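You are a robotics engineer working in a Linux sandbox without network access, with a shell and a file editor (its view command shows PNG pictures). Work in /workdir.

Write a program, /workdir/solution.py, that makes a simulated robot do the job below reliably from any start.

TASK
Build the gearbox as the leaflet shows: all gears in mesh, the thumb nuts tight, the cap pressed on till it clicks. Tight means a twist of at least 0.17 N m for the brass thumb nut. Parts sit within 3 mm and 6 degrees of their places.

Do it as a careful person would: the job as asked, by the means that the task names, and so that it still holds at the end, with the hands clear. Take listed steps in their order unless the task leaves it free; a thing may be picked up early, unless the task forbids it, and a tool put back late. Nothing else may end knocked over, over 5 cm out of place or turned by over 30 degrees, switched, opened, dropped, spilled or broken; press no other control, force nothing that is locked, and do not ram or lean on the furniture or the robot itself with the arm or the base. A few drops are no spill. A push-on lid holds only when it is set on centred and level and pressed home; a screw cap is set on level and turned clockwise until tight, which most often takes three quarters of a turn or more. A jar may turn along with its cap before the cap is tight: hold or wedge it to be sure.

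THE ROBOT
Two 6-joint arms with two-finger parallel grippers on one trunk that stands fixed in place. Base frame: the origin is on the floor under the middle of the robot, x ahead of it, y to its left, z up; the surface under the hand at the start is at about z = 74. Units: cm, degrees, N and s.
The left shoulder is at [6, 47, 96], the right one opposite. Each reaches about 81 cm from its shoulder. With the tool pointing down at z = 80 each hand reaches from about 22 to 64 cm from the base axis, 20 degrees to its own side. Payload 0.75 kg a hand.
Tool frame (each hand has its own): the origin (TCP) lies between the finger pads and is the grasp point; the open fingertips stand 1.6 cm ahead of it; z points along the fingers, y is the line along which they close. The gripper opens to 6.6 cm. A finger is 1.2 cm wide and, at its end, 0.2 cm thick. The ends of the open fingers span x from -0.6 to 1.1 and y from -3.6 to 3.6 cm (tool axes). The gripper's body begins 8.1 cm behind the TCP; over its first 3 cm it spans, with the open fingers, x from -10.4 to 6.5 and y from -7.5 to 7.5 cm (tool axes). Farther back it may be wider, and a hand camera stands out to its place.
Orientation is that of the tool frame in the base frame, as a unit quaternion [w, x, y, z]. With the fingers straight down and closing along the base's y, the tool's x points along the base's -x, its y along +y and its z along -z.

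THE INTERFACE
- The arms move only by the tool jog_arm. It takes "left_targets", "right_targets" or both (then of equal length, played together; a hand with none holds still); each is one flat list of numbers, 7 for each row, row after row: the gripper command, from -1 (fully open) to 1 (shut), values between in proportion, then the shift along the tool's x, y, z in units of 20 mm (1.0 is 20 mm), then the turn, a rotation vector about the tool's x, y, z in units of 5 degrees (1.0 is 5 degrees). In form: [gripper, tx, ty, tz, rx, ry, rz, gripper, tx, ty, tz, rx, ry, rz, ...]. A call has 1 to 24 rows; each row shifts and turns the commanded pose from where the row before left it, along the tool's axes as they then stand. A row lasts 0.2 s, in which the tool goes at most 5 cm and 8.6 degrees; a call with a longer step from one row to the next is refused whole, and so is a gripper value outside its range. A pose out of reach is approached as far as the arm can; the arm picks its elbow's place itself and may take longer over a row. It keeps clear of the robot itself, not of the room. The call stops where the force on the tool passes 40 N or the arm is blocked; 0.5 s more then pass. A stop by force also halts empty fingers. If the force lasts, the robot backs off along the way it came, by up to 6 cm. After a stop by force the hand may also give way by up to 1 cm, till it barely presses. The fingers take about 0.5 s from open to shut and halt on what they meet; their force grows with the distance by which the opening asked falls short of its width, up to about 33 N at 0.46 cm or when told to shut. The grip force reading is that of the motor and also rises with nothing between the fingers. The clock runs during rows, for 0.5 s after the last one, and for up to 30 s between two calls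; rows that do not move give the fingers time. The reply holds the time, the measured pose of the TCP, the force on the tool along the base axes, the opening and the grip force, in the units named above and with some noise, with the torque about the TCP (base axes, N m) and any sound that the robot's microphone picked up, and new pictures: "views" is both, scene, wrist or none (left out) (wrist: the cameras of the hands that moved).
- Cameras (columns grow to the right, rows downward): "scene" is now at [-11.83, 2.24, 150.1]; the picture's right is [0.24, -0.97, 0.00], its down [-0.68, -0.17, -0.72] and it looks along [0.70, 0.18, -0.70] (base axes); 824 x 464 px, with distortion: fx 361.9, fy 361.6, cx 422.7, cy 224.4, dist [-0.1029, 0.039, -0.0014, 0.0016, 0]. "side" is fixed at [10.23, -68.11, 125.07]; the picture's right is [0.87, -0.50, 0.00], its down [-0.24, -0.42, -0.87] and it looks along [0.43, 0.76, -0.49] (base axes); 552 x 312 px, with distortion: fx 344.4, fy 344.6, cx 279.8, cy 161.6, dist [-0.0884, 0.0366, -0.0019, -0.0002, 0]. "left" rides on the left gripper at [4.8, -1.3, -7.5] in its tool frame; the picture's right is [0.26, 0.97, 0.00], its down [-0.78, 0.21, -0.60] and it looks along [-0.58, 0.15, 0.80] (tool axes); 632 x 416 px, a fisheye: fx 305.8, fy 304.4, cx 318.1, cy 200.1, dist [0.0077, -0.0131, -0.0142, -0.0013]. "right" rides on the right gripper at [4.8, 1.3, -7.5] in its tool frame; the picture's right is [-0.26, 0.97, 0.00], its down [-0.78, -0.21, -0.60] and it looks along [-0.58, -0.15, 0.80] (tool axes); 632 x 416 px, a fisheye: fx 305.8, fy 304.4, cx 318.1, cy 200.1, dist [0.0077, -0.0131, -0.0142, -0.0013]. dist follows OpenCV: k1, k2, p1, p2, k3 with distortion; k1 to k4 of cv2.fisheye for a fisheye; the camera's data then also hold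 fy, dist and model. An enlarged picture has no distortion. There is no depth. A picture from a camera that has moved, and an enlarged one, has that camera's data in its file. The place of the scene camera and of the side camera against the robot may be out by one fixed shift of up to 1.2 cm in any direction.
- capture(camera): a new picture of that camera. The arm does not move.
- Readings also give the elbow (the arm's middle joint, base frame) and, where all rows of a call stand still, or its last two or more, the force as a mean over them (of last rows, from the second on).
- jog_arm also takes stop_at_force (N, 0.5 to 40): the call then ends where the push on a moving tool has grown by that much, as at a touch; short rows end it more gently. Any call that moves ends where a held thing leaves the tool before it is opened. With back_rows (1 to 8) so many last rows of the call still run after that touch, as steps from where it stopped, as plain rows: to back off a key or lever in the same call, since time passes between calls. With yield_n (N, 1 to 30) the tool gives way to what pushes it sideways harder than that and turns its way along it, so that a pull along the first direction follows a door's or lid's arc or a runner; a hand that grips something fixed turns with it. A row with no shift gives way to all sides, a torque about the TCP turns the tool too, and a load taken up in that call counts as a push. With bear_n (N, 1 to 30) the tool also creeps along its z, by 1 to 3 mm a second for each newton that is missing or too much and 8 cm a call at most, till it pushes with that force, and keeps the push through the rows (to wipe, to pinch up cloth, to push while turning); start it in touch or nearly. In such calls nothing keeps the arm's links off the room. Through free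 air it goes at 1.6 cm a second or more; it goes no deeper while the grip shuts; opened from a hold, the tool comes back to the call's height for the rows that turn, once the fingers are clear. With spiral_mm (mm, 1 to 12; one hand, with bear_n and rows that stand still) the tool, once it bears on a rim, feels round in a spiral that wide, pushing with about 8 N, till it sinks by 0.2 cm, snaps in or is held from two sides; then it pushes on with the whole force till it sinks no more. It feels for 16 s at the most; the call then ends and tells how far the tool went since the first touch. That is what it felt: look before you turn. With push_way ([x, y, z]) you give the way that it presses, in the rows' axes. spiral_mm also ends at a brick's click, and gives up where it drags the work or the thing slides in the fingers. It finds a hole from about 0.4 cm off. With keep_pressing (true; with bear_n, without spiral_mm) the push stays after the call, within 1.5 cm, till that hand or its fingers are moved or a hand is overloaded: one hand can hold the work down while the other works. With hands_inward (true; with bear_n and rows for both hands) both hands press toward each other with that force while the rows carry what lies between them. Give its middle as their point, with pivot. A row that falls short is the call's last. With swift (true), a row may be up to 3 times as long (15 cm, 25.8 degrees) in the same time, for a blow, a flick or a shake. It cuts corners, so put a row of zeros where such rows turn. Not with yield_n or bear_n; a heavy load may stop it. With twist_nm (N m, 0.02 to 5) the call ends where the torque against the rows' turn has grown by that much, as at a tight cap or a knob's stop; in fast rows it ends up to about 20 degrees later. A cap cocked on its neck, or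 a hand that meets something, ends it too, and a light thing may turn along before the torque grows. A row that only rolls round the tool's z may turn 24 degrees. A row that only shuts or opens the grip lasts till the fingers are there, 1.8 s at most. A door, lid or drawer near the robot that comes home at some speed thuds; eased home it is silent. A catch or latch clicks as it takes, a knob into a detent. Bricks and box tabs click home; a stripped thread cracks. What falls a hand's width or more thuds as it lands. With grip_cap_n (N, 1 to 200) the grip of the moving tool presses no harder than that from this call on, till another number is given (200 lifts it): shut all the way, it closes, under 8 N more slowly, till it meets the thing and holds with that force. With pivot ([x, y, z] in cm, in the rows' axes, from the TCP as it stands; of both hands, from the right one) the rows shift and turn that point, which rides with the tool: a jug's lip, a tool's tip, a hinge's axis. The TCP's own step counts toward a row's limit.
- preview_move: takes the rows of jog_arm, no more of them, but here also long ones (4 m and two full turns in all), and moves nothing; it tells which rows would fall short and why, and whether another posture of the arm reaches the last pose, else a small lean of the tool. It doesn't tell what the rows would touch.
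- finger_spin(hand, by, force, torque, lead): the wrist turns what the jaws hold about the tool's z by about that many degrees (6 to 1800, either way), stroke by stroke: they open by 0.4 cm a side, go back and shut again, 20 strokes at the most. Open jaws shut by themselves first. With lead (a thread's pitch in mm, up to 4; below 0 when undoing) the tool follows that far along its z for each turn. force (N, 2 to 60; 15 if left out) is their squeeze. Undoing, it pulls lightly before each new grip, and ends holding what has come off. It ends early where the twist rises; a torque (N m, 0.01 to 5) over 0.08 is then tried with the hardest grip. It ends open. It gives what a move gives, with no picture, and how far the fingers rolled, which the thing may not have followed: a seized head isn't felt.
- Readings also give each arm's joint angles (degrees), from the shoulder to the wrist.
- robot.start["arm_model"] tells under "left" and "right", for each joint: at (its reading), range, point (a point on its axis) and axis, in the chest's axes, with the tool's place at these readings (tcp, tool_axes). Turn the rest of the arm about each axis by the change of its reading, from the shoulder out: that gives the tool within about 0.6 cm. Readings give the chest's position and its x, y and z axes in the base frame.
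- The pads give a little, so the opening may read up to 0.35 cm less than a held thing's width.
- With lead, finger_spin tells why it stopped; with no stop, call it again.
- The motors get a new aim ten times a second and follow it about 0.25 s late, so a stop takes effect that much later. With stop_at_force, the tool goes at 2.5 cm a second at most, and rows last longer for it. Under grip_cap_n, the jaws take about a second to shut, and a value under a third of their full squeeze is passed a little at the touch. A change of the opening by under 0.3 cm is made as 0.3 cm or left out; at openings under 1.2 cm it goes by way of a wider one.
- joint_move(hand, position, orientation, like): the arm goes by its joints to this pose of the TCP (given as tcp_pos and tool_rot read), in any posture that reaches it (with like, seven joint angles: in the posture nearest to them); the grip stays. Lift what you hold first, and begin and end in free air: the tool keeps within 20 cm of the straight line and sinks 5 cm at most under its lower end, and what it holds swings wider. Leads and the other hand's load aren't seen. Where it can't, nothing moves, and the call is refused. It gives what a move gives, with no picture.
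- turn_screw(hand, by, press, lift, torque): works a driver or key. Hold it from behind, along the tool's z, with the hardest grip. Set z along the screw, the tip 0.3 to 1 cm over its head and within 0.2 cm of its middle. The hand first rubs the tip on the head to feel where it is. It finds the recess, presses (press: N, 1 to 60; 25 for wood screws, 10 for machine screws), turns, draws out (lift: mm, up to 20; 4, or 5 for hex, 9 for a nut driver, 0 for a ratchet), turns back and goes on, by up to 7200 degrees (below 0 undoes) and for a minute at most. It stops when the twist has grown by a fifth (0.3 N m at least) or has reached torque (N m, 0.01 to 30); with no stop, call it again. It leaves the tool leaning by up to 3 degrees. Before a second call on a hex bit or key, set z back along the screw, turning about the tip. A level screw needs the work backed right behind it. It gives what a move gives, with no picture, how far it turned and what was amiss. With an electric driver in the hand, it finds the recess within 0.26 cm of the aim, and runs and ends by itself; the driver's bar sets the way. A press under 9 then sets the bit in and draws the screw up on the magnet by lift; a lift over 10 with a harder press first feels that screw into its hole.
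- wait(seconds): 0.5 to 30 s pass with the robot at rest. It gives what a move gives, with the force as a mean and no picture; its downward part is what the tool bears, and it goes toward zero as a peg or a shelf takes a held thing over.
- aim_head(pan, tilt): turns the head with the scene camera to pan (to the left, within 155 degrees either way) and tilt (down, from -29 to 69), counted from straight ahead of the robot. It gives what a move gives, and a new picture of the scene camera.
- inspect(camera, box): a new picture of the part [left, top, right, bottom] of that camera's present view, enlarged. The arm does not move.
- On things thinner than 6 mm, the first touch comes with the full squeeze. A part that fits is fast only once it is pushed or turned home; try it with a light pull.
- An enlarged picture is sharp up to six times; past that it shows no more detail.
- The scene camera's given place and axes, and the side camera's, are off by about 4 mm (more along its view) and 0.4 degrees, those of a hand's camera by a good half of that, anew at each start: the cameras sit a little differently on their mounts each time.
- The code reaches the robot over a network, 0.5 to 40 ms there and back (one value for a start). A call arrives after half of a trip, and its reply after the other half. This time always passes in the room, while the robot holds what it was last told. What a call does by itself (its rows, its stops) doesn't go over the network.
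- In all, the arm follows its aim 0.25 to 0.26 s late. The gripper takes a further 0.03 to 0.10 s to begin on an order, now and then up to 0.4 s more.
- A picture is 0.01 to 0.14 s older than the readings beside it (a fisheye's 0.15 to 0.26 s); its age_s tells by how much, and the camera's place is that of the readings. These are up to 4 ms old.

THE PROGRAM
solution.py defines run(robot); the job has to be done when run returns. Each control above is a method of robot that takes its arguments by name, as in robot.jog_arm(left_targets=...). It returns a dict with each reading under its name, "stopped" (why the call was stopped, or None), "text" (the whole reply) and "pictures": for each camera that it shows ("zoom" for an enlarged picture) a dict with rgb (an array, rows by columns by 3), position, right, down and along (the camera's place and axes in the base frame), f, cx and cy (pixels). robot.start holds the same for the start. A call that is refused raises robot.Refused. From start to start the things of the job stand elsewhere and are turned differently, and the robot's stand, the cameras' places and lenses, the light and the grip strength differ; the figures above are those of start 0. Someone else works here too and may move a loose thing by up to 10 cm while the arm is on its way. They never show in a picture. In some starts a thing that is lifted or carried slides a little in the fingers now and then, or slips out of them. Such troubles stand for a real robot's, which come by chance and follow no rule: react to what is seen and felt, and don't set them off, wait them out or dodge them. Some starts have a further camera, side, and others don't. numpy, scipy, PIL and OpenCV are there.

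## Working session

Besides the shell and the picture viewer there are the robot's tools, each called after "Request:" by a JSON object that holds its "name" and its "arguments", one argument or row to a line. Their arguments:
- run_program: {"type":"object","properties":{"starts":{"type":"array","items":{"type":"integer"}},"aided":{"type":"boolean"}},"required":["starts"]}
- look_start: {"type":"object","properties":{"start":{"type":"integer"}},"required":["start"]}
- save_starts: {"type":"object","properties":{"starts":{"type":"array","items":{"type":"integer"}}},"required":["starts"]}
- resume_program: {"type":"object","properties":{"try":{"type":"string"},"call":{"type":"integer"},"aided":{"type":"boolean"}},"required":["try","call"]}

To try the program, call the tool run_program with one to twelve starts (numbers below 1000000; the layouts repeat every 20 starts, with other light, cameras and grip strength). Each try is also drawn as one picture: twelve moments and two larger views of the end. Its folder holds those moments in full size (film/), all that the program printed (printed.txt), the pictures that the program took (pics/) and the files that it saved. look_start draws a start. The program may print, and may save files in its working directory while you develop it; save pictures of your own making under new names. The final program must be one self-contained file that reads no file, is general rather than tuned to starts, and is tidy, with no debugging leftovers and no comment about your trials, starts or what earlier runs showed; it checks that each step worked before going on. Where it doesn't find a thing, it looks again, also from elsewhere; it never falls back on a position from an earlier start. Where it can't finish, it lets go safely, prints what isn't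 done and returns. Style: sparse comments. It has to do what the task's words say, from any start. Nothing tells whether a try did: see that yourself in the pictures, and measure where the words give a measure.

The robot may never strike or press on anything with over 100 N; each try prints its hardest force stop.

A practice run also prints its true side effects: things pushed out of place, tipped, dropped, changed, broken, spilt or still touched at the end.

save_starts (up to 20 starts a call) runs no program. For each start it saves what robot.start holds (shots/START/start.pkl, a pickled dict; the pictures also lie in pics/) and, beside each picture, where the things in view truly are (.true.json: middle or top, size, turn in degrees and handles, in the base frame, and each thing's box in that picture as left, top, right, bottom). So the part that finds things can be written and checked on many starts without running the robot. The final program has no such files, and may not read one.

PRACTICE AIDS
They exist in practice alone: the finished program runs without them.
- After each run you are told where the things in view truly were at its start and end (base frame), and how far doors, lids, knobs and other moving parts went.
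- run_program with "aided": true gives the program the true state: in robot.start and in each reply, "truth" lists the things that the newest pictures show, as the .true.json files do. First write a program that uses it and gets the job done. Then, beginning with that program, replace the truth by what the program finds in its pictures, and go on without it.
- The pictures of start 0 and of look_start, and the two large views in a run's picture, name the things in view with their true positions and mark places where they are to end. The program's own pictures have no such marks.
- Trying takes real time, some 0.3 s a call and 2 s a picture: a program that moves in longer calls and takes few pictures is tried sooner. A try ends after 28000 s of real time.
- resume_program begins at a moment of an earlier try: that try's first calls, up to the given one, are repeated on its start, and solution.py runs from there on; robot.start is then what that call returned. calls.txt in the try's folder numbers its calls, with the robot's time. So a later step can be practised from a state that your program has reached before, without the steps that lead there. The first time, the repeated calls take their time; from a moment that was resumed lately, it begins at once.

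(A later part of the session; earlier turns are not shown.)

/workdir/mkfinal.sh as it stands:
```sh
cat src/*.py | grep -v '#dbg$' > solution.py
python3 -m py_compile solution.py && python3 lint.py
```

```bash
cd /workdir && sh mkfinal.sh && grep -n -E "#dbg|log\(|snap\(|hasattr" solution.py; diff bak/solution_057.py solution.py | head -150; cp solution.py bak/solution_061.py; rm -rf bak/src_061; cp -r src bak/src_061
```

```text
unused arg hides eye
undefined set()
2076 lines; longest 125 ; >125: 0
63a64,68
> def settled(T):
>     """The pose set upright, unless it leans clearly."""
>     return T if tilt_of(T) > 5 else pose(T[:3, 3], yaw=yaw_of(T))
> 
> 
137c142,143
<         middle, self.radius = cv2.minEnclosingCircle(np.float32(np.vstack([layer.outlines[0] for layer in layers])))
---
>         self.corners = np.array([np.r_[p, z] for layer in layers for p in layer.outlines[0] for z in (layer.z0, layer.z1)])
>         middle, self.radius = cv2.minEnclosingCircle(np.float32(self.corners[:, :2]))
311a318,323
> def resting(shape, R):
>     """The pose of a shape that is turned by R and touches the level 0, with its middle over the origin."""
>     T = pose(R=R) @ pose(-shape.middle - Z * shape.height / 2)
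>     return pose(-apply(T, shape.corners)[:, 2].min() * Z) @ T
> 
> 
313,317c325
<     """The pose of a part that is turned about its x axis and touches the level 0, with its middle over the origin."""
<     shape = FALLEN[kind]
<     T = pose(R=rot(tilt * X)) @ pose(-shape.middle - Z * shape.height / 2)
<     corners = [np.r_[p, z] for layer in shape.layers for p in layer.outlines[0] for z in (layer.z0, layer.z1)]
<     return pose(-apply(T, corners)[:, 2].min() * Z) @ T
---
>     return resting(FALLEN[kind], rot(tilt * X))
831c839,840
<         bare = self.tinted(0, 38, 13, 0.11, 0.62, 0.5, 1.25) | self.tinted(0, 0, 180, 0, 0.2, 0.93, 1.25)
---
>         glare = (self.colours(0) > np.maximum(0.9 * self.wood, (248, 0, 0))).all(2)
>         bare = glare | self.tinted(0, 38, 13, 0.11, 0.62, 0.5, 1.25) | self.tinted(0, 0, 180, 0, 0.2, 0.93, 1.25)
883,884c892,893
<     def candidates(self, kind, foot, taken):
<         """Middles of the patches that have the part's colour and size, the likeliest first."""
---
>     def candidates(self, kind, foot, taken, room):
>         """Middles of the patches of the part's colour and size with that share of bare table around, the best first."""
889c898,899
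<         score = cv2.GaussianBlur(cv2.filter2D(mask, -1, (1 - 2 * r ** 2) * (r < 1) / n ** 2), (0, 0), 1.5)
---
>         weight = 3 - 25 * np.abs(r - 0.62).clip(0, 0.14) if kind == 'ring' else 1 - 2 * r ** 2
>         score = cv2.GaussianBlur(cv2.filter2D(mask, -1, weight * (r < 1) / n ** 2), (0, 0), 1.5)
892c902
<         peaks &= (cv2.filter2D(np.float32(self.bare), -1, rim / rim.sum()) > (0.08 if foot else 0.4)) & ~self.leaflet
---
>         peaks &= (cv2.filter2D(np.float32(self.bare), -1, rim / rim.sum()) > room) & ~self.leaflet
902c912
<         for p, tint in self.candidates(kind, foot, taken)[:2 * count + 5]:
---
>         for p, tint in self.candidates(kind, foot, taken, 0.08 if foot else 0.4)[:2 * count + 5]:
915a926,938
>     def seek(self, kind, taken, area):
>         """The best fit, within `area`, of a part that may be hemmed in by other things or propped on them."""
>         shape, period, fits = SHAPES[kind], PERIODS[kind], []
>         leans = [rot(tilt * heading(a)) for tilt in (0, 12, 24, 36) for a in range(0, 360 if tilt else 1, 45)]
>         rests = [resting(shape, R @ rot(a * Z)) for R in leans for a in np.arange(0, period or 1, min(10, period / 4) or 1)]
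>         for p, tint in [(p, tint) for p, tint in self.candidates(kind, 0, taken, 0.08) if self.at(area, p[:2])][:6]:
>             view = self.view.crop(p + Z * shape.height / 2, shape.radius + shape.height / 2 + 2.5)
>             ray = p - view.T[:3, 3]
>             guesses = [pose(p) @ T for T in rests if T[:3, 2] @ ray < -0.35 * norm(ray)]
>             fit = view.locate(alone(kind), guesses, 2.2, [1, 1, 0.1, 4, 4, 5 if period else 0.01], level=True, keep=12)
>             fits.append(fit._replace(support=fit.support + 0.3 * min(tint, 0.5)))
>         return best_of(fits)
> 
1066a1090,1093
>     @property
>     def propped(self):
>         return 5 < tilt_of(self.T) < 45
> 
1094a1122,1124
>     def on_table(self, kind):
>         return [part for part in self.loose if part.kind == kind]
> 
1169,1170c1199,1200
<     def survey(self, view=None, aim=HEAD_AIMS[0]):
<         """Finds the base and all that lies loose on the table."""
---
>     def survey(self, view=None, aim=HEAD_AIMS[0], sought=None):
>         """Finds the base and all that lies loose on the table, looking harder for the kind that is `sought`."""
1186a1217,1220
>         if sought and not self.on_table(sought):
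>             taken[1:] = [(part.place, 1.0) for part in self.loose]
>             fit = chart.seek(sought, taken, chart.raster([chart.cells[self.top]], 5))
>             self.loose += [Part(sought, settled(fit.T))] if fit.support > 0.6 else []
1274c1308,1311
<         fit = view.locate(alone(part.kind), guesses, 1.5, sigma, level=True, keep=4)
---
>         if part.propped:
>             swings = [pose(part.place, rot(swing)) @ pose(-part.place) for swing in product(*[range(-12, 13, 4)] * 2, [0])]
>             guesses, sigma[2:5] = [swing @ T for swing in swings for T in guesses[::2]], (0.4, 4, 4)
>         fit = view.locate(alone(part.kind), guesses, 1.5, sigma, level=True, keep=12 if part.propped else 4)
1277c1314
<         part.T = pose(fit.T[:3, 3], yaw=yaw_of(fit.T))
---
>         part.T = settled(fit.T)
1333c1370,1371
<     def put_down(self, arm, T):
---
>     def put_down(self, arm, T, leeway=np.inf):
>         """Sets the load down at T, unless it meets something more than `leeway` above the table."""
1340c1378,1381
<         arm.lower(pose(-0.1 * Z) @ T @ inv(arm.held), arm.held[:3, 3], 6, 0.6, np.inf)
---
>         short = arm.lower(pose(-0.1 * Z) @ T @ inv(arm.held), arm.held[:3, 3], 6, 0.6, np.inf)
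>         if short > leeway:
>             self.clutter = np.vstack([self.clutter, Part(part.kind, T).points])
>             raise Setback(f'something lies where the {part.kind} was to go')
1361c1402
<         cost += np.linalg.norm(spots - part.place[:2], axis=1) / 40
---
>         cost += np.linalg.norm(spots - part.place[:2], axis=1) / 40 + 1.0 * ~chart.at(self.top, spots)
1377c1418
<         self.put_down(plan.arm, plan.target)
---
>         self.put_down(plan.arm, plan.target, 0.7)
1465c1506
<         if not self.tilts(part.kind):
---
>         if part.propped or not self.tilts(part.kind):
1645,1649c1686,1689
<         for aim in HEAD_AIMS:
<             if not any(part.kind == kind for part in self.loose):
<                 self.survey(aim=aim)
<         parts = [part for part in self.loose if part.kind == kind]
<         if not parts:
---
>         for sought, aim in product((None, kind), HEAD_AIMS):
>             if not self.on_table(kind):
>                 self.survey(aim=aim, sought=sought)
>         if not self.on_table(kind):
1651c1691
<         part = min(parts, key=lambda part: norm(part.place - self.rig.base[:3, 3]))
---
>         part = min(self.on_table(kind), key=lambda part: norm(part.place - self.rig.base[:3, 3]))
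```

Request:
{"name": "run_program", "arguments": {
  "starts": [224,225,226,227,228,229,230,231,232,233,234,235]
}}

```text
start 224: the program ran to its end; ended at 1632 s after 1274 calls; force stops 0; side effects: none; picture: runs/061_start224/film.png
truly, at the start (base frame, cm): gearbox base middle [55.5, -1.4, 76.9], turned -91.0 degrees; skate bearing middle [34.9, -12.5, 75.5], turned -83.0 degrees; skate bearing middle [35.6, -17.9, 75.5], turned -83.0 degrees; skate bearing middle [36.3, -23.2, 75.5], turned -83.0 degrees; skate bearing middle [37.0, -28.6, 75.5], turned -83.0 degrees; ring gear middle [57.2, 20.0, 74.6], turned -108.0 degrees; planet gear middle [36.8, 21.6, 75.1], turned -73.0 degrees; planet gear middle [38.3, 14.9, 75.1], turned -85.0 degrees; planet gear middle [38.1, -4.1, 75.1], turned 145.0 degrees; sun gear middle [43.9, 21.6, 77.6], turned -87.0 degrees; three-armed cover middle [53.0, -22.6, 75.1], turned -86.0 degrees; hand crank middle [44.8, 6.6, 75.7], turned -97.0 degrees; brass thumb nut middle [64.3, -15.1, 74.8], turned 166.0 degrees; brass thumb nut middle [48.2, -33.1, 74.8], turned -46.0 degrees; brass thumb nut middle [42.6, -15.0, 74.8], turned -172.0 degrees; shaft cap middle [43.6, -27.0, 74.7], turned 154.0 degrees
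truly, at the end (base frame, cm): gearbox base middle [40.0, 2.9, 76.9], turned -114.0 degrees; skate bearing middle [36.6, -0.5, 75.7], turned -22.0 degrees; skate bearing middle [42.8, 0.2, 75.7], turned -111.0 degrees; skate bearing middle [39.5, 1.6, 75.7], turned 3.0 degrees; skate bearing middle [39.1, 5.2, 75.7], turned -50.0 degrees; ring gear middle [39.4, 1.7, 75.8], turned -118.0 degrees; planet gear middle [36.6, -0.5, 76.5], turned -84.0 degrees; planet gear middle [39.0, 5.2, 76.5], turned -54.0 degrees; planet gear middle [42.8, 0.3, 76.5], turned 157.0 degrees; sun gear middle [39.5, 1.7, 78.9], turned -127.0 degrees; three-armed cover middle [39.6, 0.4, 77.6], turned 6.0 degrees; hand crank middle [40.5, -0.5, 82.3], turned -67.0 degrees; brass thumb nut middle [35.6, 3.3, 79.5], turned 86.0 degrees; brass thumb nut middle [42.9, 4.1, 79.5], turned -59.0 degrees; brass thumb nut middle [39.9, -2.5, 79.5], turned -170.0 degrees; shaft cap middle [39.6, 1.7, 82.4], turned 176.0 degrees
setback: stopped in row 1 (left hand): the held thing left the tool; the commanded pose is now the measured one
setback: the fingers missed
setback: the planet is not on its seat
nut tightened to 0.28 N m
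setback: stopped in row 5 (right hand): the held thing left the tool; the commanded pose is now the measured one
nut tightened to 0.30 N m
nut tightened to 0.26 N m
the gearbox is built

start 225: the program ran to its end; ended at 1453 s after 1128 calls; force stops 0; side effects: none; picture: runs/061_start225/film.png
truly, at the start (base frame, cm): gearbox base middle [46.5, 4.8, 76.9], turned -79.0 degrees; skate bearing middle [28.3, 2.7, 75.5], turned -100.0 degrees; skate bearing middle [27.3, -2.6, 75.5], turned -100.0 degrees; skate bearing middle [26.4, -7.9, 75.5], turned -100.0 degrees; skate bearing middle [25.4, -13.2, 75.5], turned -100.0 degrees; ring gear middle [49.1, 29.8, 74.6], turned 5.0 degrees; planet gear middle [27.0, 32.9, 75.1], turned -46.0 degrees; planet gear middle [26.5, 25.7, 75.1], turned -102.0 degrees; planet gear middle [26.7, 18.5, 75.1], turned -90.0 degrees; sun gear middle [35.4, 31.1, 77.6], turned 40.0 degrees; three-armed cover middle [43.0, -15.1, 75.1], turned 26.0 degrees; hand crank middle [34.3, 17.7, 75.7], turned -92.0 degrees; brass thumb nut middle [52.5, 18.7, 74.8], turned -65.0 degrees; brass thumb nut middle [28.8, 9.0, 74.8], turned 90.0 degrees; brass thumb nut middle [34.0, 10.5, 74.8], turned -117.0 degrees; shaft cap middle [54.3, -9.7, 74.7], turned 152.0 degrees
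truly, at the end (base frame, cm): gearbox base middle [38.7, 0.6, 76.9], turned -78.0 degrees; skate bearing middle [37.9, -4.2, 75.6], turned -134.0 degrees; skate bearing middle [36.6, 1.9, 75.7], turned -134.0 degrees; skate bearing middle [42.5, 0.0, 75.7], turned -53.0 degrees; skate bearing middle [39.0, -0.8, 75.7], turned -148.0 degrees; ring gear middle [39.0, -0.7, 75.8], turned -67.0 degrees; planet gear middle [37.9, -4.2, 76.4], turned -3.0 degrees; planet gear middle [42.5, 0.0, 76.5], turned -61.0 degrees; planet gear middle [36.6, 1.9, 76.5], turned -62.0 degrees; sun gear middle [39.0, -0.8, 78.9], turned -19.0 degrees; three-armed cover middle [39.9, -1.8, 77.6], turned 42.0 degrees; hand crank middle [39.5, -3.1, 82.3], turned -79.0 degrees; brass thumb nut middle [41.8, -3.9, 79.5], turned -140.0 degrees; brass thumb nut middle [40.3, 3.2, 79.5], turned 67.0 degrees; brass thumb nut middle [34.9, -1.6, 79.5], turned -96.0 degrees; shaft cap middle [39.1, -0.9, 82.4], turned 162.0 degrees
nut tightened to 0.30 N m
nut tightened to 0.29 N m
setback: the nut is not where it was
nut tightened to 0.27 N m
the gearbox is built

start 226: the program ran to its end; ended at 1484 s after 1169 calls; force stops 0; side effects: none; picture: runs/061_start226/film.png
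truly, at the start (base frame, cm): gearbox base middle [51.8, -8.2, 76.9], turned -94.0 degrees; skate bearing middle [30.0, -19.7, 75.5], turned -89.0 degrees; skate bearing middle [30.1, -25.1, 75.5], turned -89.0 degrees; skate bearing middle [30.2, -30.5, 75.5], turned -89.0 degrees; skate bearing middle [30.3, -35.9, 75.5], turned -89.0 degrees; ring gear middle [51.3, 10.7, 74.6], turned -81.0 degrees; planet gear middle [47.2, 23.2, 75.1], turned 77.0 degrees; planet gear middle [31.6, -7.0, 75.1], turned 20.0 degrees; planet gear middle [38.6, -10.8, 75.1], turned 159.0 degrees; sun gear middle [31.6, 14.3, 77.6], turned 126.0 degrees; three-armed cover middle [51.3, -29.6, 75.1], turned -94.0 degrees; hand crank middle [38.3, 2.3, 75.7], turned 52.0 degrees; brass thumb nut middle [40.2, -37.5, 74.8], turned -148.0 degrees; brass thumb nut middle [60.4, -22.8, 74.8], turned -109.0 degrees; brass thumb nut middle [37.6, -30.1, 74.8], turned 60.0 degrees; shaft cap middle [37.4, -19.5, 74.7], turned -9.0 degrees
truly, at the end (base frame, cm): gearbox base middle [36.0, -0.5, 76.9], turned -106.0 degrees; skate bearing middle [39.1, -2.8, 75.6], turned -75.0 degrees; skate bearing middle [33.0, -4.3, 75.7], turned -30.0 degrees; skate bearing middle [35.6, -1.8, 75.6], turned -90.0 degrees; skate bearing middle [34.7, 1.7, 75.7], turned -29.0 degrees; ring gear middle [35.6, -1.9, 75.8], turned -67.0 degrees; planet gear middle [34.8, 1.7, 76.5], turned 118.0 degrees; planet gear middle [33.0, -4.3, 76.5], turned 59.0 degrees; planet gear middle [39.1, -2.8, 76.4], turned 178.0 degrees; sun gear middle [35.6, -1.8, 78.9], turned 133.0 degrees; three-armed cover middle [35.9, -3.0, 77.6], turned 14.0 degrees; hand crank middle [36.3, 0.4, 82.3], turned 73.0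 degrees; brass thumb nut middle [31.6, -0.7, 79.5], turned -153.0 degrees; brass thumb nut middle [38.6, 1.1, 79.5], turned -116.0 degrees; brass thumb nut middle [36.6, -5.9, 79.5], turned -51.0 degrees; shaft cap middle [35.6, -1.8, 82.4], turned -10.0 degrees
nut tightened to 0.26 N m
nut tightened to 0.28 N m
nut tightened to 0.26 N m
the gearbox is built

start 227: the program ran to its end; ended at 1428 s after 1078 calls; force stops 0; side effects: none; picture: runs/061_start227/film.png
truly, at the start (base frame, cm): gearbox base middle [51.4, -8.8, 76.9], turned -94.0 degrees; skate bearing middle [38.7, -25.4, 75.5], turned -110.0 degrees; skate bearing middle [36.8, -30.5, 75.5], turned -110.0 degrees; skate bearing middle [35.0, -35.5, 75.5], turned -110.0 degrees; skate bearing middle [33.1, -40.6, 75.5], turned -110.0 degrees; ring gear middle [52.4, 14.4, 74.6], turned 69.0 degrees; planet gear middle [31.2, 12.1, 75.1], turned -68.0 degrees; planet gear middle [37.7, 13.8, 75.1], turned 89.0 degrees; planet gear middle [31.9, -4.3, 75.1], turned -88.0 degrees; sun gear middle [31.9, -15.1, 77.6], turned 45.0 degrees; three-armed cover middle [49.5, -28.1, 75.1], turned 94.0 degrees; hand crank middle [38.3, -5.4, 75.7], turned -87.0 degrees; brass thumb nut middle [57.2, -41.1, 74.8], turned 70.0 degrees; brass thumb nut middle [60.7, -33.2, 74.8], turned -57.0 degrees; brass thumb nut middle [59.9, -25.1, 74.8], turned -31.0 degrees; shaft cap middle [30.2, 2.5, 74.7], turned 9.0 degrees
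truly, at the end (base frame, cm): gearbox base middle [36.4, -0.1, 76.9], turned -115.0 degrees; skate bearing middle [39.1, -2.9, 75.7], turned -75.0 degrees; skate bearing middle [32.9, -3.4, 75.7], turned -28.0 degrees; skate bearing middle [35.6, 2.2, 75.7], turned -41.0 degrees; skate bearing middle [35.8, -1.4, 75.7], turned 17.0 degrees; ring gear middle [35.8, -1.4, 75.8], turned 74.0 degrees; planet gear middle [35.5, 2.2, 76.5], turned -41.0 degrees; planet gear middle [32.9, -3.4, 76.5], turned 47.0 degrees; planet gear middle [39.1, -2.9, 76.5], turned -102.0 degrees; sun gear middle [35.9, -1.4, 79.0], turned 66.0 degrees; three-armed cover middle [36.9, -0.6, 77.6], turned 125.0 degrees; hand crank middle [35.0, -3.4, 82.4], turned -114.0 degrees; brass thumb nut middle [39.3, 1.0, 79.5], turned 115.0 degrees; brass thumb nut middle [32.0, 0.4, 79.5], turned -101.0 degrees; brass thumb nut middle [36.2, -5.5, 79.5], turned -30.0 degrees; shaft cap middle [36.0, -1.4, 82.5], turned -1.0 degrees
nut tightened to 0.25 N m
nut tightened to 0.28 N m
nut tightened to 0.30 N m
the gearbox is built

start 228: the program ran to its end; ended at 1643 s after 1320 calls; force stops 0; side effects: none; picture: runs/061_start228/film.png
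truly, at the start (base frame, cm): gearbox base middle [57.5, 2.4, 76.9], turned -82.0 degrees; skate bearing middle [37.7, -7.1, 75.5], turned -84.0 degrees; skate bearing middle [38.2, -12.5, 75.5], turned -84.0 degrees; skate bearing middle [38.8, -17.9, 75.5], turned -84.0 degrees; skate bearing middle [39.3, -23.2, 75.5], turned -84.0 degrees; ring gear middle [55.7, 24.2, 74.6], turned 95.0 degrees; planet gear middle [35.4, 22.5, 75.1], turned 8.0 degrees; planet gear middle [38.0, 13.5, 75.1], turned 58.0 degrees; planet gear middle [37.7, 5.2, 75.1], turned 74.0 degrees; sun gear middle [44.2, 23.3, 77.6], turned -9.0 degrees; three-armed cover middle [55.3, -16.7, 75.1], turned 92.0 degrees; hand crank middle [44.4, 14.0, 75.7], turned -91.0 degrees; brass thumb nut middle [40.6, -28.7, 74.8], turned 85.0 degrees; brass thumb nut middle [44.2, -14.5, 74.8], turned -169.0 degrees; brass thumb nut middle [45.8, 3.5, 74.8], turned 37.0 degrees; shaft cap middle [65.7, 17.0, 74.7], turned 92.0 degrees
truly, at the end (base frame, cm): gearbox base middle [39.5, 4.8, 76.9], turned -94.0 degrees; skate bearing middle [37.4, 0.4, 75.7], turned -108.0 degrees; skate bearing middle [37.9, 6.6, 75.8], turned -83.0 degrees; skate bearing middle [43.0, 3.1, 75.6], turned -34.0 degrees; skate bearing middle [39.4, 3.4, 75.7], turned -107.0 degrees; ring gear middle [39.4, 3.4, 75.8], turned 157.0 degrees; planet gear middle [37.4, 0.4, 76.5], turned 15.0 degrees; planet gear middle [43.0, 3.1, 76.4], turned 16.0 degrees; planet gear middle [37.9, 6.6, 76.6], turned 135.0 degrees; sun gear middle [39.4, 3.3, 78.9], turned -39.0 degrees; three-armed cover middle [40.0, 2.1, 77.6], turned 26.0 degrees; hand crank middle [41.5, 4.1, 82.3], turned 22.0 degrees; brass thumb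 nut middle [41.3, -0.4, 79.5], turned 71.0 degrees; brass thumb nut middle [35.2, 3.7, 79.5], turned 167.0 degrees; brass thumb nut middle [41.8, 6.8, 79.5], turned -48.0 degrees; shaft cap middle [39.4, 3.3, 82.4], turned 65.0 degrees
setback: the ring is not where it was
setback: the ring is not where it was
setback: the ring is not where it was
nut tightened to 0.30 N m
nut tightened to 0.26 N m
nut tightened to 0.29 N m
the gearbox is built

start 229: the program ran to its end; ended at 1391 s after 1100 calls; force stops 0; side effects: none; picture: runs/061_start229/film.png
truly, at the start (base frame, cm): gearbox base middle [47.4, 7.1, 76.9], turned -78.0 degrees; skate bearing middle [27.1, -5.1, 75.5], turned -83.0 degrees; skate bearing middle [27.8, -10.5, 75.5], turned -83.0 degrees; skate bearing middle [28.4, -15.9, 75.5], turned -83.0 degrees; skate bearing middle [29.0, -21.2, 75.5], turned -83.0 degrees; ring gear middle [47.4, 27.2, 74.6], turned -82.0 degrees; planet gear middle [31.4, 21.5, 75.1], turned -82.0 degrees; planet gear middle [34.7, 9.3, 75.1], turned -177.0 degrees; planet gear middle [27.3, 1.3, 75.1], turned -41.0 degrees; sun gear middle [26.5, 33.8, 77.6], turned -148.0 degrees; three-armed cover middle [51.1, -14.8, 75.1], turned -85.0 degrees; hand crank middle [34.3, 33.9, 75.7], turned 178.0 degrees; brass thumb nut middle [42.0, -23.4, 74.8], turned -127.0 degrees; brass thumb nut middle [35.4, 15.1, 74.8], turned 81.0 degrees; brass thumb nut middle [34.7, -14.2, 74.8], turned -129.0 degrees; shaft cap middle [30.6, 14.6, 74.7], turned 58.0 degrees
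truly, at the end (base frame, cm): gearbox base middle [38.5, 0.8, 76.9], turned -80.0 degrees; skate bearing middle [37.5, -4.0, 75.7], turned -147.0 degrees; skate bearing middle [36.4, 2.1, 75.7], turned -101.0 degrees; skate bearing middle [42.3, 0.0, 75.6], turned -89.0 degrees; skate bearing middle [38.8, -0.6, 75.7], turned -123.0 degrees; ring gear middle [38.8, -0.6, 75.8], turned -170.0 degrees; planet gear middle [42.3, 0.0, 76.4], turned -67.0 degrees; planet gear middle [36.5, 2.1, 76.5], turned 174.0 degrees; planet gear middle [37.6, -4.0, 76.5], turned -125.0 degrees; sun gear middle [38.8, -0.6, 78.9], turned 162.0 degrees; three-armed cover middle [37.5, -0.9, 77.6], turned -80.0 degrees; hand crank middle [38.4, 1.6, 82.3], turned 102.0 degrees; brass thumb nut middle [41.5, -3.8, 79.5], turned -80.0 degrees; brass thumb nut middle [40.2, 3.4, 79.5], turned 42.0 degrees; brass thumb nut middle [34.6, -1.4, 79.5], turned -151.0 degrees; shaft cap middle [38.9, -0.6, 82.4], turned -33.0 degrees
setback: the fingers missed
nut tightened to 0.29 N m
nut tightened to 0.28 N m
nut tightened to 0.39 N m
the gearbox is built

start 230: the program ran to its end; ended at 1530 s after 1243 calls; force stops 0; side effects: none; picture: runs/061_start230/film.png
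truly, at the start (base frame, cm): gearbox base middle [53.5, 5.3, 76.9], turned -92.0 degrees; skate bearing middle [30.6, -10.7, 75.5], turned -89.0 degrees; skate bearing middle [30.7, -16.1, 75.5], turned -89.0 degrees; skate bearing middle [30.8, -21.5, 75.5], turned -89.0 degrees; skate bearing middle [30.9, -26.9, 75.5], turned -89.0 degrees; ring gear middle [54.2, 23.9, 74.6], turned -101.0 degrees; planet gear middle [41.2, 13.1, 75.1], turned 170.0 degrees; planet gear middle [32.2, 25.1, 75.1], turned -100.0 degrees; planet gear middle [37.4, -9.7, 75.1], turned 82.0 degrees; sun gear middle [33.7, 18.2, 77.6], turned 81.0 degrees; three-armed cover middle [50.4, -13.2, 75.1], turned -91.0 degrees; hand crank middle [40.1, -1.6, 75.7], turned 13.0 degrees; brass thumb nut middle [30.1, -4.7, 74.8], turned 26.0 degrees; brass thumb nut middle [45.5, -28.5, 74.8], turned -102.0 degrees; brass thumb nut middle [41.6, -20.0, 74.8], turned -65.0 degrees; shaft cap middle [35.1, 9.2, 74.7], turned 37.0 degrees
truly, at the end (base frame, cm): gearbox base middle [34.0, 3.0, 76.9], turned -73.0 degrees; skate bearing middle [33.5, -1.9, 75.7], turned -147.0 degrees; skate bearing middle [31.7, 4.1, 75.6], turned -103.0 degrees; skate bearing middle [37.8, 2.7, 75.7], turned -104.0 degrees; skate bearing middle [34.4, 1.7, 75.7], turned -119.0 degrees; ring gear middle [34.4, 1.6, 75.8], turned -174.0 degrees; planet gear middle [31.8, 4.1, 76.4], turned 90.0 degrees; planet gear middle [37.8, 2.7, 76.5], turned -122.0 degrees; planet gear middle [33.5, -1.9, 76.5], turned 61.0 degrees; sun gear middle [34.4, 1.7, 78.9], turned 79.0 degrees; three-armed cover middle [33.1, 1.3, 77.6], turned -74.0 degrees; hand crank middle [34.9, 3.9, 82.3], turned 78.0 degrees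; brass thumb nut middle [37.4, -1.2, 79.5], turned 44.0 degrees; brass thumb nut middle [35.3, 5.7, 79.5], turned -109.0 degrees; brass thumb nut middle [30.3, 0.5, 79.5], turned -65.0 degrees; shaft cap middle [34.5, 1.6, 82.4], turned 83.0 degrees
setback: the crank is not where it was
nut tightened to 0.23 N m
nut tightened to 0.29 N m
nut tightened to 0.31 N m
the gearbox is built

start 231: the program ran to its end; ended at 1472 s after 1175 calls; force stops 0; side effects: none; picture: runs/061_start231/film.png
truly, at the start (base frame, cm): gearbox base middle [56.5, 0.7, 76.9], turned -94.0 degrees; skate bearing middle [34.6, -12.7, 75.5], turned -91.0 degrees; skate bearing middle [34.5, -18.1, 75.5], turned -91.0 degrees; skate bearing middle [34.4, -23.5, 75.5], turned -91.0 degrees; skate bearing middle [34.2, -28.9, 75.5], turned -91.0 degrees; ring gear middle [52.3, 22.1, 74.6], turned 163.0 degrees; planet gear middle [39.0, 21.8, 75.1], turned 102.0 degrees; planet gear middle [36.8, 15.4, 75.1], turned -85.0 degrees; planet gear middle [36.5, 5.8, 75.1], turned 114.0 degrees; sun gear middle [43.9, -3.5, 77.6], turned -130.0 degrees; three-armed cover middle [57.4, -18.9, 75.1], turned 74.0 degrees; hand crank middle [44.6, 7.1, 75.7], turned -90.0 degrees; brass thumb nut middle [46.5, -18.3, 74.8], turned 101.0 degrees; brass thumb nut middle [44.8, -26.3, 74.8], turned -71.0 degrees; brass thumb nut middle [42.5, -32.0, 74.8], turned -160.0 degrees; shaft cap middle [37.0, -5.5, 74.7], turned -79.0 degrees
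truly, at the end (base frame, cm): gearbox base middle [38.6, 1.9, 76.9], turned -96.0 degrees; skate bearing middle [36.4, -2.4, 75.7], turned -22.0 degrees; skate bearing middle [42.1, 0.2, 75.7], turned -83.0 degrees; skate bearing middle [37.0, 3.8, 75.7], turned -112.0 degrees; skate bearing middle [38.5, 0.5, 75.7], turned -66.0 degrees; ring gear middle [38.5, 0.5, 75.8], turned 74.0 degrees; planet gear middle [36.4, -2.4, 76.5], turned 98.0 degrees; planet gear middle [37.0, 3.8, 76.5], turned -53.0 degrees; planet gear middle [42.1, 0.2, 76.5], turned 96.0 degrees; sun gear middle [38.5, 0.6, 78.9], turned -123.0 degrees; three-armed cover middle [39.3, 1.6, 77.6], turned 144.0 degrees; hand crank middle [39.6, -1.4, 82.3], turned -63.0 degrees; brass thumb nut middle [40.2, -3.3, 79.5], turned 121.0 degrees; brass thumb nut middle [34.3, 1.0, 79.5], turned -81.0 degrees; brass thumb nut middle [41.0, 3.9, 79.5], turned -80.0 degrees; shaft cap middle [38.6, 0.7, 82.4], turned 10.0 degrees
nut tightened to 0.29 N m
nut tightened to 0.27 N m
nut tightened to 0.27 N m
the gearbox is built

start 232: the program ran to its end; ended at 1466 s after 1109 calls; force stops 0; side effects: none; picture: runs/061_start232/film.png
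truly, at the start (base frame, cm): gearbox base middle [52.6, -5.1, 76.9], turned -88.0 degrees; skate bearing middle [31.8, -13.0, 75.5], turned -97.0 degrees; skate bearing middle [31.1, -18.3, 75.5], turned -97.0 degrees; skate bearing middle [30.4, -23.7, 75.5], turned -97.0 degrees; skate bearing middle [29.8, -29.0, 75.5], turned -97.0 degrees; ring gear middle [52.7, 22.8, 74.6], turned -93.0 degrees; planet gear middle [50.0, 9.2, 75.1], turned -9.0 degrees; planet gear middle [32.4, 19.0, 75.1], turned 119.0 degrees; planet gear middle [36.5, -4.6, 75.1], turned 85.0 degrees; sun gear middle [40.6, 13.0, 77.6], turned -125.0 degrees; three-armed cover middle [54.2, -28.0, 75.1], turned -3.0 degrees; hand crank middle [32.2, 5.4, 75.7], turned 131.0 degrees; brass thumb nut middle [38.1, -23.7, 74.8], turned -113.0 degrees; brass thumb nut middle [37.7, -12.1, 74.8], turned -122.0 degrees; brass thumb nut middle [44.8, -18.3, 74.8], turned 105.0 degrees; shaft cap middle [42.7, 19.5, 74.7], turned 14.0 degrees
truly, at the end (base frame, cm): gearbox base middle [35.6, 0.8, 76.9], turned -117.0 degrees; skate bearing middle [38.2, -2.1, 75.7], turned -75.0 degrees; skate bearing middle [31.9, -2.4, 75.7], turned -30.0 degrees; skate bearing middle [35.0, -0.4, 75.7], turned -105.0 degrees; skate bearing middle [34.8, 3.2, 75.7], turned -144.0 degrees; ring gear middle [34.9, -0.5, 75.8], turned -98.0 degrees; planet gear middle [31.9, -2.3, 76.5], turned -44.0 degrees; planet gear middle [34.8, 3.1, 76.5], turned 136.0 degrees; planet gear middle [38.1, -2.1, 76.5], turned 75.0 degrees; sun gear middle [34.9, -0.3, 78.9], turned -146.0 degrees; three-armed cover middle [36.1, 0.3, 77.6], turned 123.0 degrees; hand crank middle [32.8, 0.7, 82.3], turned 154.0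 degrees; brass thumb nut middle [38.5, 1.8, 79.5], turned -130.0 degrees; brass thumb nut middle [35.2, -4.6, 79.5], turned -142.0 degrees; brass thumb nut middle [31.2, 1.5, 79.5], turned 74.0 degrees; shaft cap middle [34.9, -0.3, 82.4], turned -11.0 degrees
nut tightened to 0.24 N m
nut tightened to 0.24 N m
nut tightened to 0.28 N m
the gearbox is built

start 233: the program ran to its end; ended at 733 s after 672 calls; force stops 0; side effects: none; picture: runs/061_start233/film.png
truly, at the start (base frame, cm): gearbox base middle [53.1, 8.0, 76.9], turned -81.0 degrees; skate bearing middle [29.3, -3.8, 75.5], turned -90.0 degrees; skate bearing middle [29.3, -9.2, 75.5], turned -90.0 degrees; skate bearing middle [29.2, -14.6, 75.5], turned -90.0 degrees; skate bearing middle [29.2, -20.0, 75.5], turned -90.0 degrees; ring gear middle [52.8, 25.9, 74.6], turned -89.0 degrees; planet gear middle [31.8, 31.2, 75.1], turned -86.0 degrees; planet gear middle [54.9, 37.2, 75.1], turned -22.0 degrees; planet gear middle [32.5, 23.3, 75.1], turned 107.0 degrees; sun gear middle [42.2, 28.9, 77.6], turned -82.0 degrees; three-armed cover middle [55.0, -12.1, 75.1], turned 10.0 degrees; hand crank middle [33.5, 13.7, 75.7], turned -73.0 degrees; brass thumb nut middle [36.5, -1.6, 74.8], turned -99.0 degrees; brass thumb nut middle [44.4, -20.5, 74.8], turned -172.0 degrees; brass thumb nut middle [37.3, -7.9, 74.8], turned 51.0 degrees; shaft cap middle [39.4, 12.0, 74.7], turned -112.0 degrees
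truly, at the end (base frame, cm): gearbox base middle [40.2, 0.7, 76.9], turned -79.0 degrees; skate bearing middle [39.3, -4.1, 75.7], turned -139.0 degrees; skate bearing middle [38.1, 2.1, 75.7], turned -94.0 degrees; skate bearing middle [44.0, 0.0, 75.7], turned -94.0 degrees; skate bearing middle [40.2, 1.1, 75.5], turned -155.0 degrees; ring gear middle [52.8, 25.9, 74.6], turned -89.0 degrees; planet gear middle [31.8, 31.2, 75.1], turned -86.0 degrees; planet gear middle [54.9, 37.2, 75.1], turned -22.0 degrees; planet gear middle [32.5, 23.3, 75.1], turned 107.0 degrees; sun gear middle [42.2, 28.9, 77.6], turned -82.0 degrees; three-armed cover middle [55.0, -12.1, 75.1], turned 10.0 degrees; hand crank middle [33.5, 13.7, 75.7], turned -73.0 degrees; brass thumb nut middle [41.8, -13.2, 74.8], turned -117.0 degrees; brass thumb nut middle [44.4, -20.5, 74.8], turned -172.0 degrees; brass thumb nut middle [36.7, -17.3, 74.8], turned 52.0 degrees; shaft cap middle [40.1, 17.6, 74.7], turned -126.0 degrees
setback: the bearing is not on its seat
setback: the fingers missed
setback: the fingers missed
setback: the fingers missed
setback: the fingers missed
setback: the fingers missed
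setback: the fingers missed
setback: the fingers missed
setback: the fingers missed
setback: the fingers missed
not done (it failed again and again): bearing, ring, planet, planet, planet, sun, cover, nut, nut, nut, crank, cap

start 234: the program ran to its end; ended at 1750 s after 1370 calls; force stops 0; side effects: none; picture: runs/061_start234/film.png
truly, at the start (base frame, cm): gearbox base middle [50.5, 2.4, 76.9], turned -90.0 degrees; skate bearing middle [32.0, -7.9, 75.5], turned -90.0 degrees; skate bearing middle [32.0, -13.3, 75.5], turned -90.0 degrees; skate bearing middle [32.0, -18.7, 75.5], turned -90.0 degrees; skate bearing middle [32.0, -24.1, 75.5], turned -90.0 degrees; ring gear middle [52.4, 27.5, 74.6], turned -177.0 degrees; planet gear middle [33.6, 28.9, 75.1], turned 14.0 degrees; planet gear middle [40.2, 23.1, 75.1], turned 101.0 degrees; planet gear middle [39.2, -11.5, 75.1], turned -134.0 degrees; sun gear middle [38.9, 14.1, 77.6], turned 106.0 degrees; three-armed cover middle [52.3, -20.4, 75.1], turned 135.0 degrees; hand crank middle [33.2, 5.4, 75.7], turned 41.0 degrees; brass thumb nut middle [30.2, -3.6, 74.8], turned -178.0 degrees; brass thumb nut middle [59.6, -9.5, 74.8], turned 89.0 degrees; brass thumb nut middle [40.6, -22.1, 74.8], turned -74.0 degrees; shaft cap middle [36.9, -5.0, 74.7], turned 92.0 degrees
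truly, at the end (base frame, cm): gearbox base middle [33.2, 4.9, 76.9], turned -76.0 degrees; skate bearing middle [32.6, 0.1, 75.7], turned -150.0 degrees; skate bearing middle [31.1, 6.1, 75.7], turned -44.0 degrees; skate bearing middle [33.6, 3.5, 75.6], turned -146.0 degrees; skate bearing middle [37.1, 4.4, 75.7], turned -46.0 degrees; ring gear middle [33.6, 3.5, 75.8], turned 122.0 degrees; planet gear middle [31.1, 6.1, 76.5], turned -68.0 degrees; planet gear middle [37.1, 4.4, 76.5], turned 51.0 degrees; planet gear middle [32.6, 0.1, 76.5], turned -128.0 degrees; sun gear middle [33.6, 3.6, 78.9], turned 112.0 degrees; three-armed cover middle [34.0, 4.8, 77.6], turned 164.0 degrees; hand crank middle [32.8, 5.7, 82.3], turned 112.0 degrees; brass thumb nut middle [29.5, 2.5, 79.5], turned 111.0 degrees; brass thumb nut middle [34.7, 7.6, 79.5], turned 104.0 degrees; brass thumb nut middle [36.5, 0.5, 79.5], turned -50.0 degrees; shaft cap middle [33.6, 3.6, 82.4], turned 98.0 degrees
setback: stopped in row 9 (left hand): the held thing left the tool; the commanded pose is now the measured one
setback: stopped in row 4 (right hand): the held thing left the tool; the commanded pose is now the measured one
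nut tightened to 0.22 N m
setback: the hands could not get at the nut
nut tightened to 0.23 N m
setback: the nut is not where it was
nut tightened to 0.30 N m
the gearbox is built

start 235: the program ran to its end; ended at 1554 s after 1228 calls; force stops 0; side effects: none; picture: runs/061_start235/film.png
truly, at the start (base frame, cm): gearbox base middle [53.2, -7.3, 76.9], turned -82.0 degrees; skate bearing middle [38.4, -21.1, 75.5], turned -117.0 degrees; skate bearing middle [35.9, -25.9, 75.5], turned -117.0 degrees; skate bearing middle [33.5, -30.7, 75.5], turned -117.0 degrees; skate bearing middle [31.0, -35.5, 75.5], turned -117.0 degrees; ring gear middle [51.3, 10.9, 74.6], turned -92.0 degrees; planet gear middle [38.5, -11.9, 75.1], turned 73.0 degrees; planet gear middle [30.5, 3.0, 75.1], turned 102.0 degrees; planet gear middle [32.1, 12.4, 75.1], turned 84.0 degrees; sun gear middle [39.2, 6.7, 77.6], turned 31.0 degrees; three-armed cover middle [52.9, -24.8, 75.1], turned 5.0 degrees; hand crank middle [55.7, 22.4, 75.7], turned 10.0 degrees; brass thumb nut middle [35.3, -2.9, 74.8], turned 33.0 degrees; brass thumb nut middle [31.2, -8.1, 74.8], turned 69.0 degrees; brass thumb nut middle [48.4, -38.2, 74.8], turned -1.0 degrees; shaft cap middle [32.3, -16.2, 74.7], turned 4.0 degrees
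truly, at the end (base frame, cm): gearbox base middle [33.5, -0.7, 76.9], turned -87.0 degrees; skate bearing middle [31.6, 0.9, 75.7], turned -117.0 degrees; skate bearing middle [37.1, -1.9, 75.7], turned -70.0 degrees; skate bearing middle [31.9, -5.3, 75.7], turned -160.0 degrees; skate bearing middle [33.5, -2.1, 75.7], turned -84.0 degrees; ring gear middle [33.5, -2.2, 75.8], turned -167.0 degrees; planet gear middle [31.9, -5.3, 76.5], turned 18.0 degrees; planet gear middle [37.1, -1.9, 76.5], turned 107.0 degrees; planet gear middle [31.6, 0.9, 76.5], turned 17.0 degrees; sun gear middle [33.6, -2.2, 78.9], turned 4.0 degrees; three-armed cover middle [34.3, -3.3, 77.6], turned 33.0 degrees; hand crank middle [36.0, -2.0, 82.3], turned 3.0 degrees; brass thumb nut middle [35.8, -5.7, 79.5], turned -72.0 degrees; brass thumb nut middle [29.3, -2.3, 79.5], turned 13.0 degrees; brass thumb nut middle [35.4, 1.6, 79.5], turned 26.0 degrees; shaft cap middle [33.7, -2.2, 82.4], turned -37.0 degrees
setback: the nut is not where it was
nut tightened to 0.29 N m
nut tightened to 0.27 N m
nut tightened to 0.35 N m
setback: stopped in row 5 (left hand): the held thing left the tool; the commanded pose is now the measured one
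the gearbox is built
```

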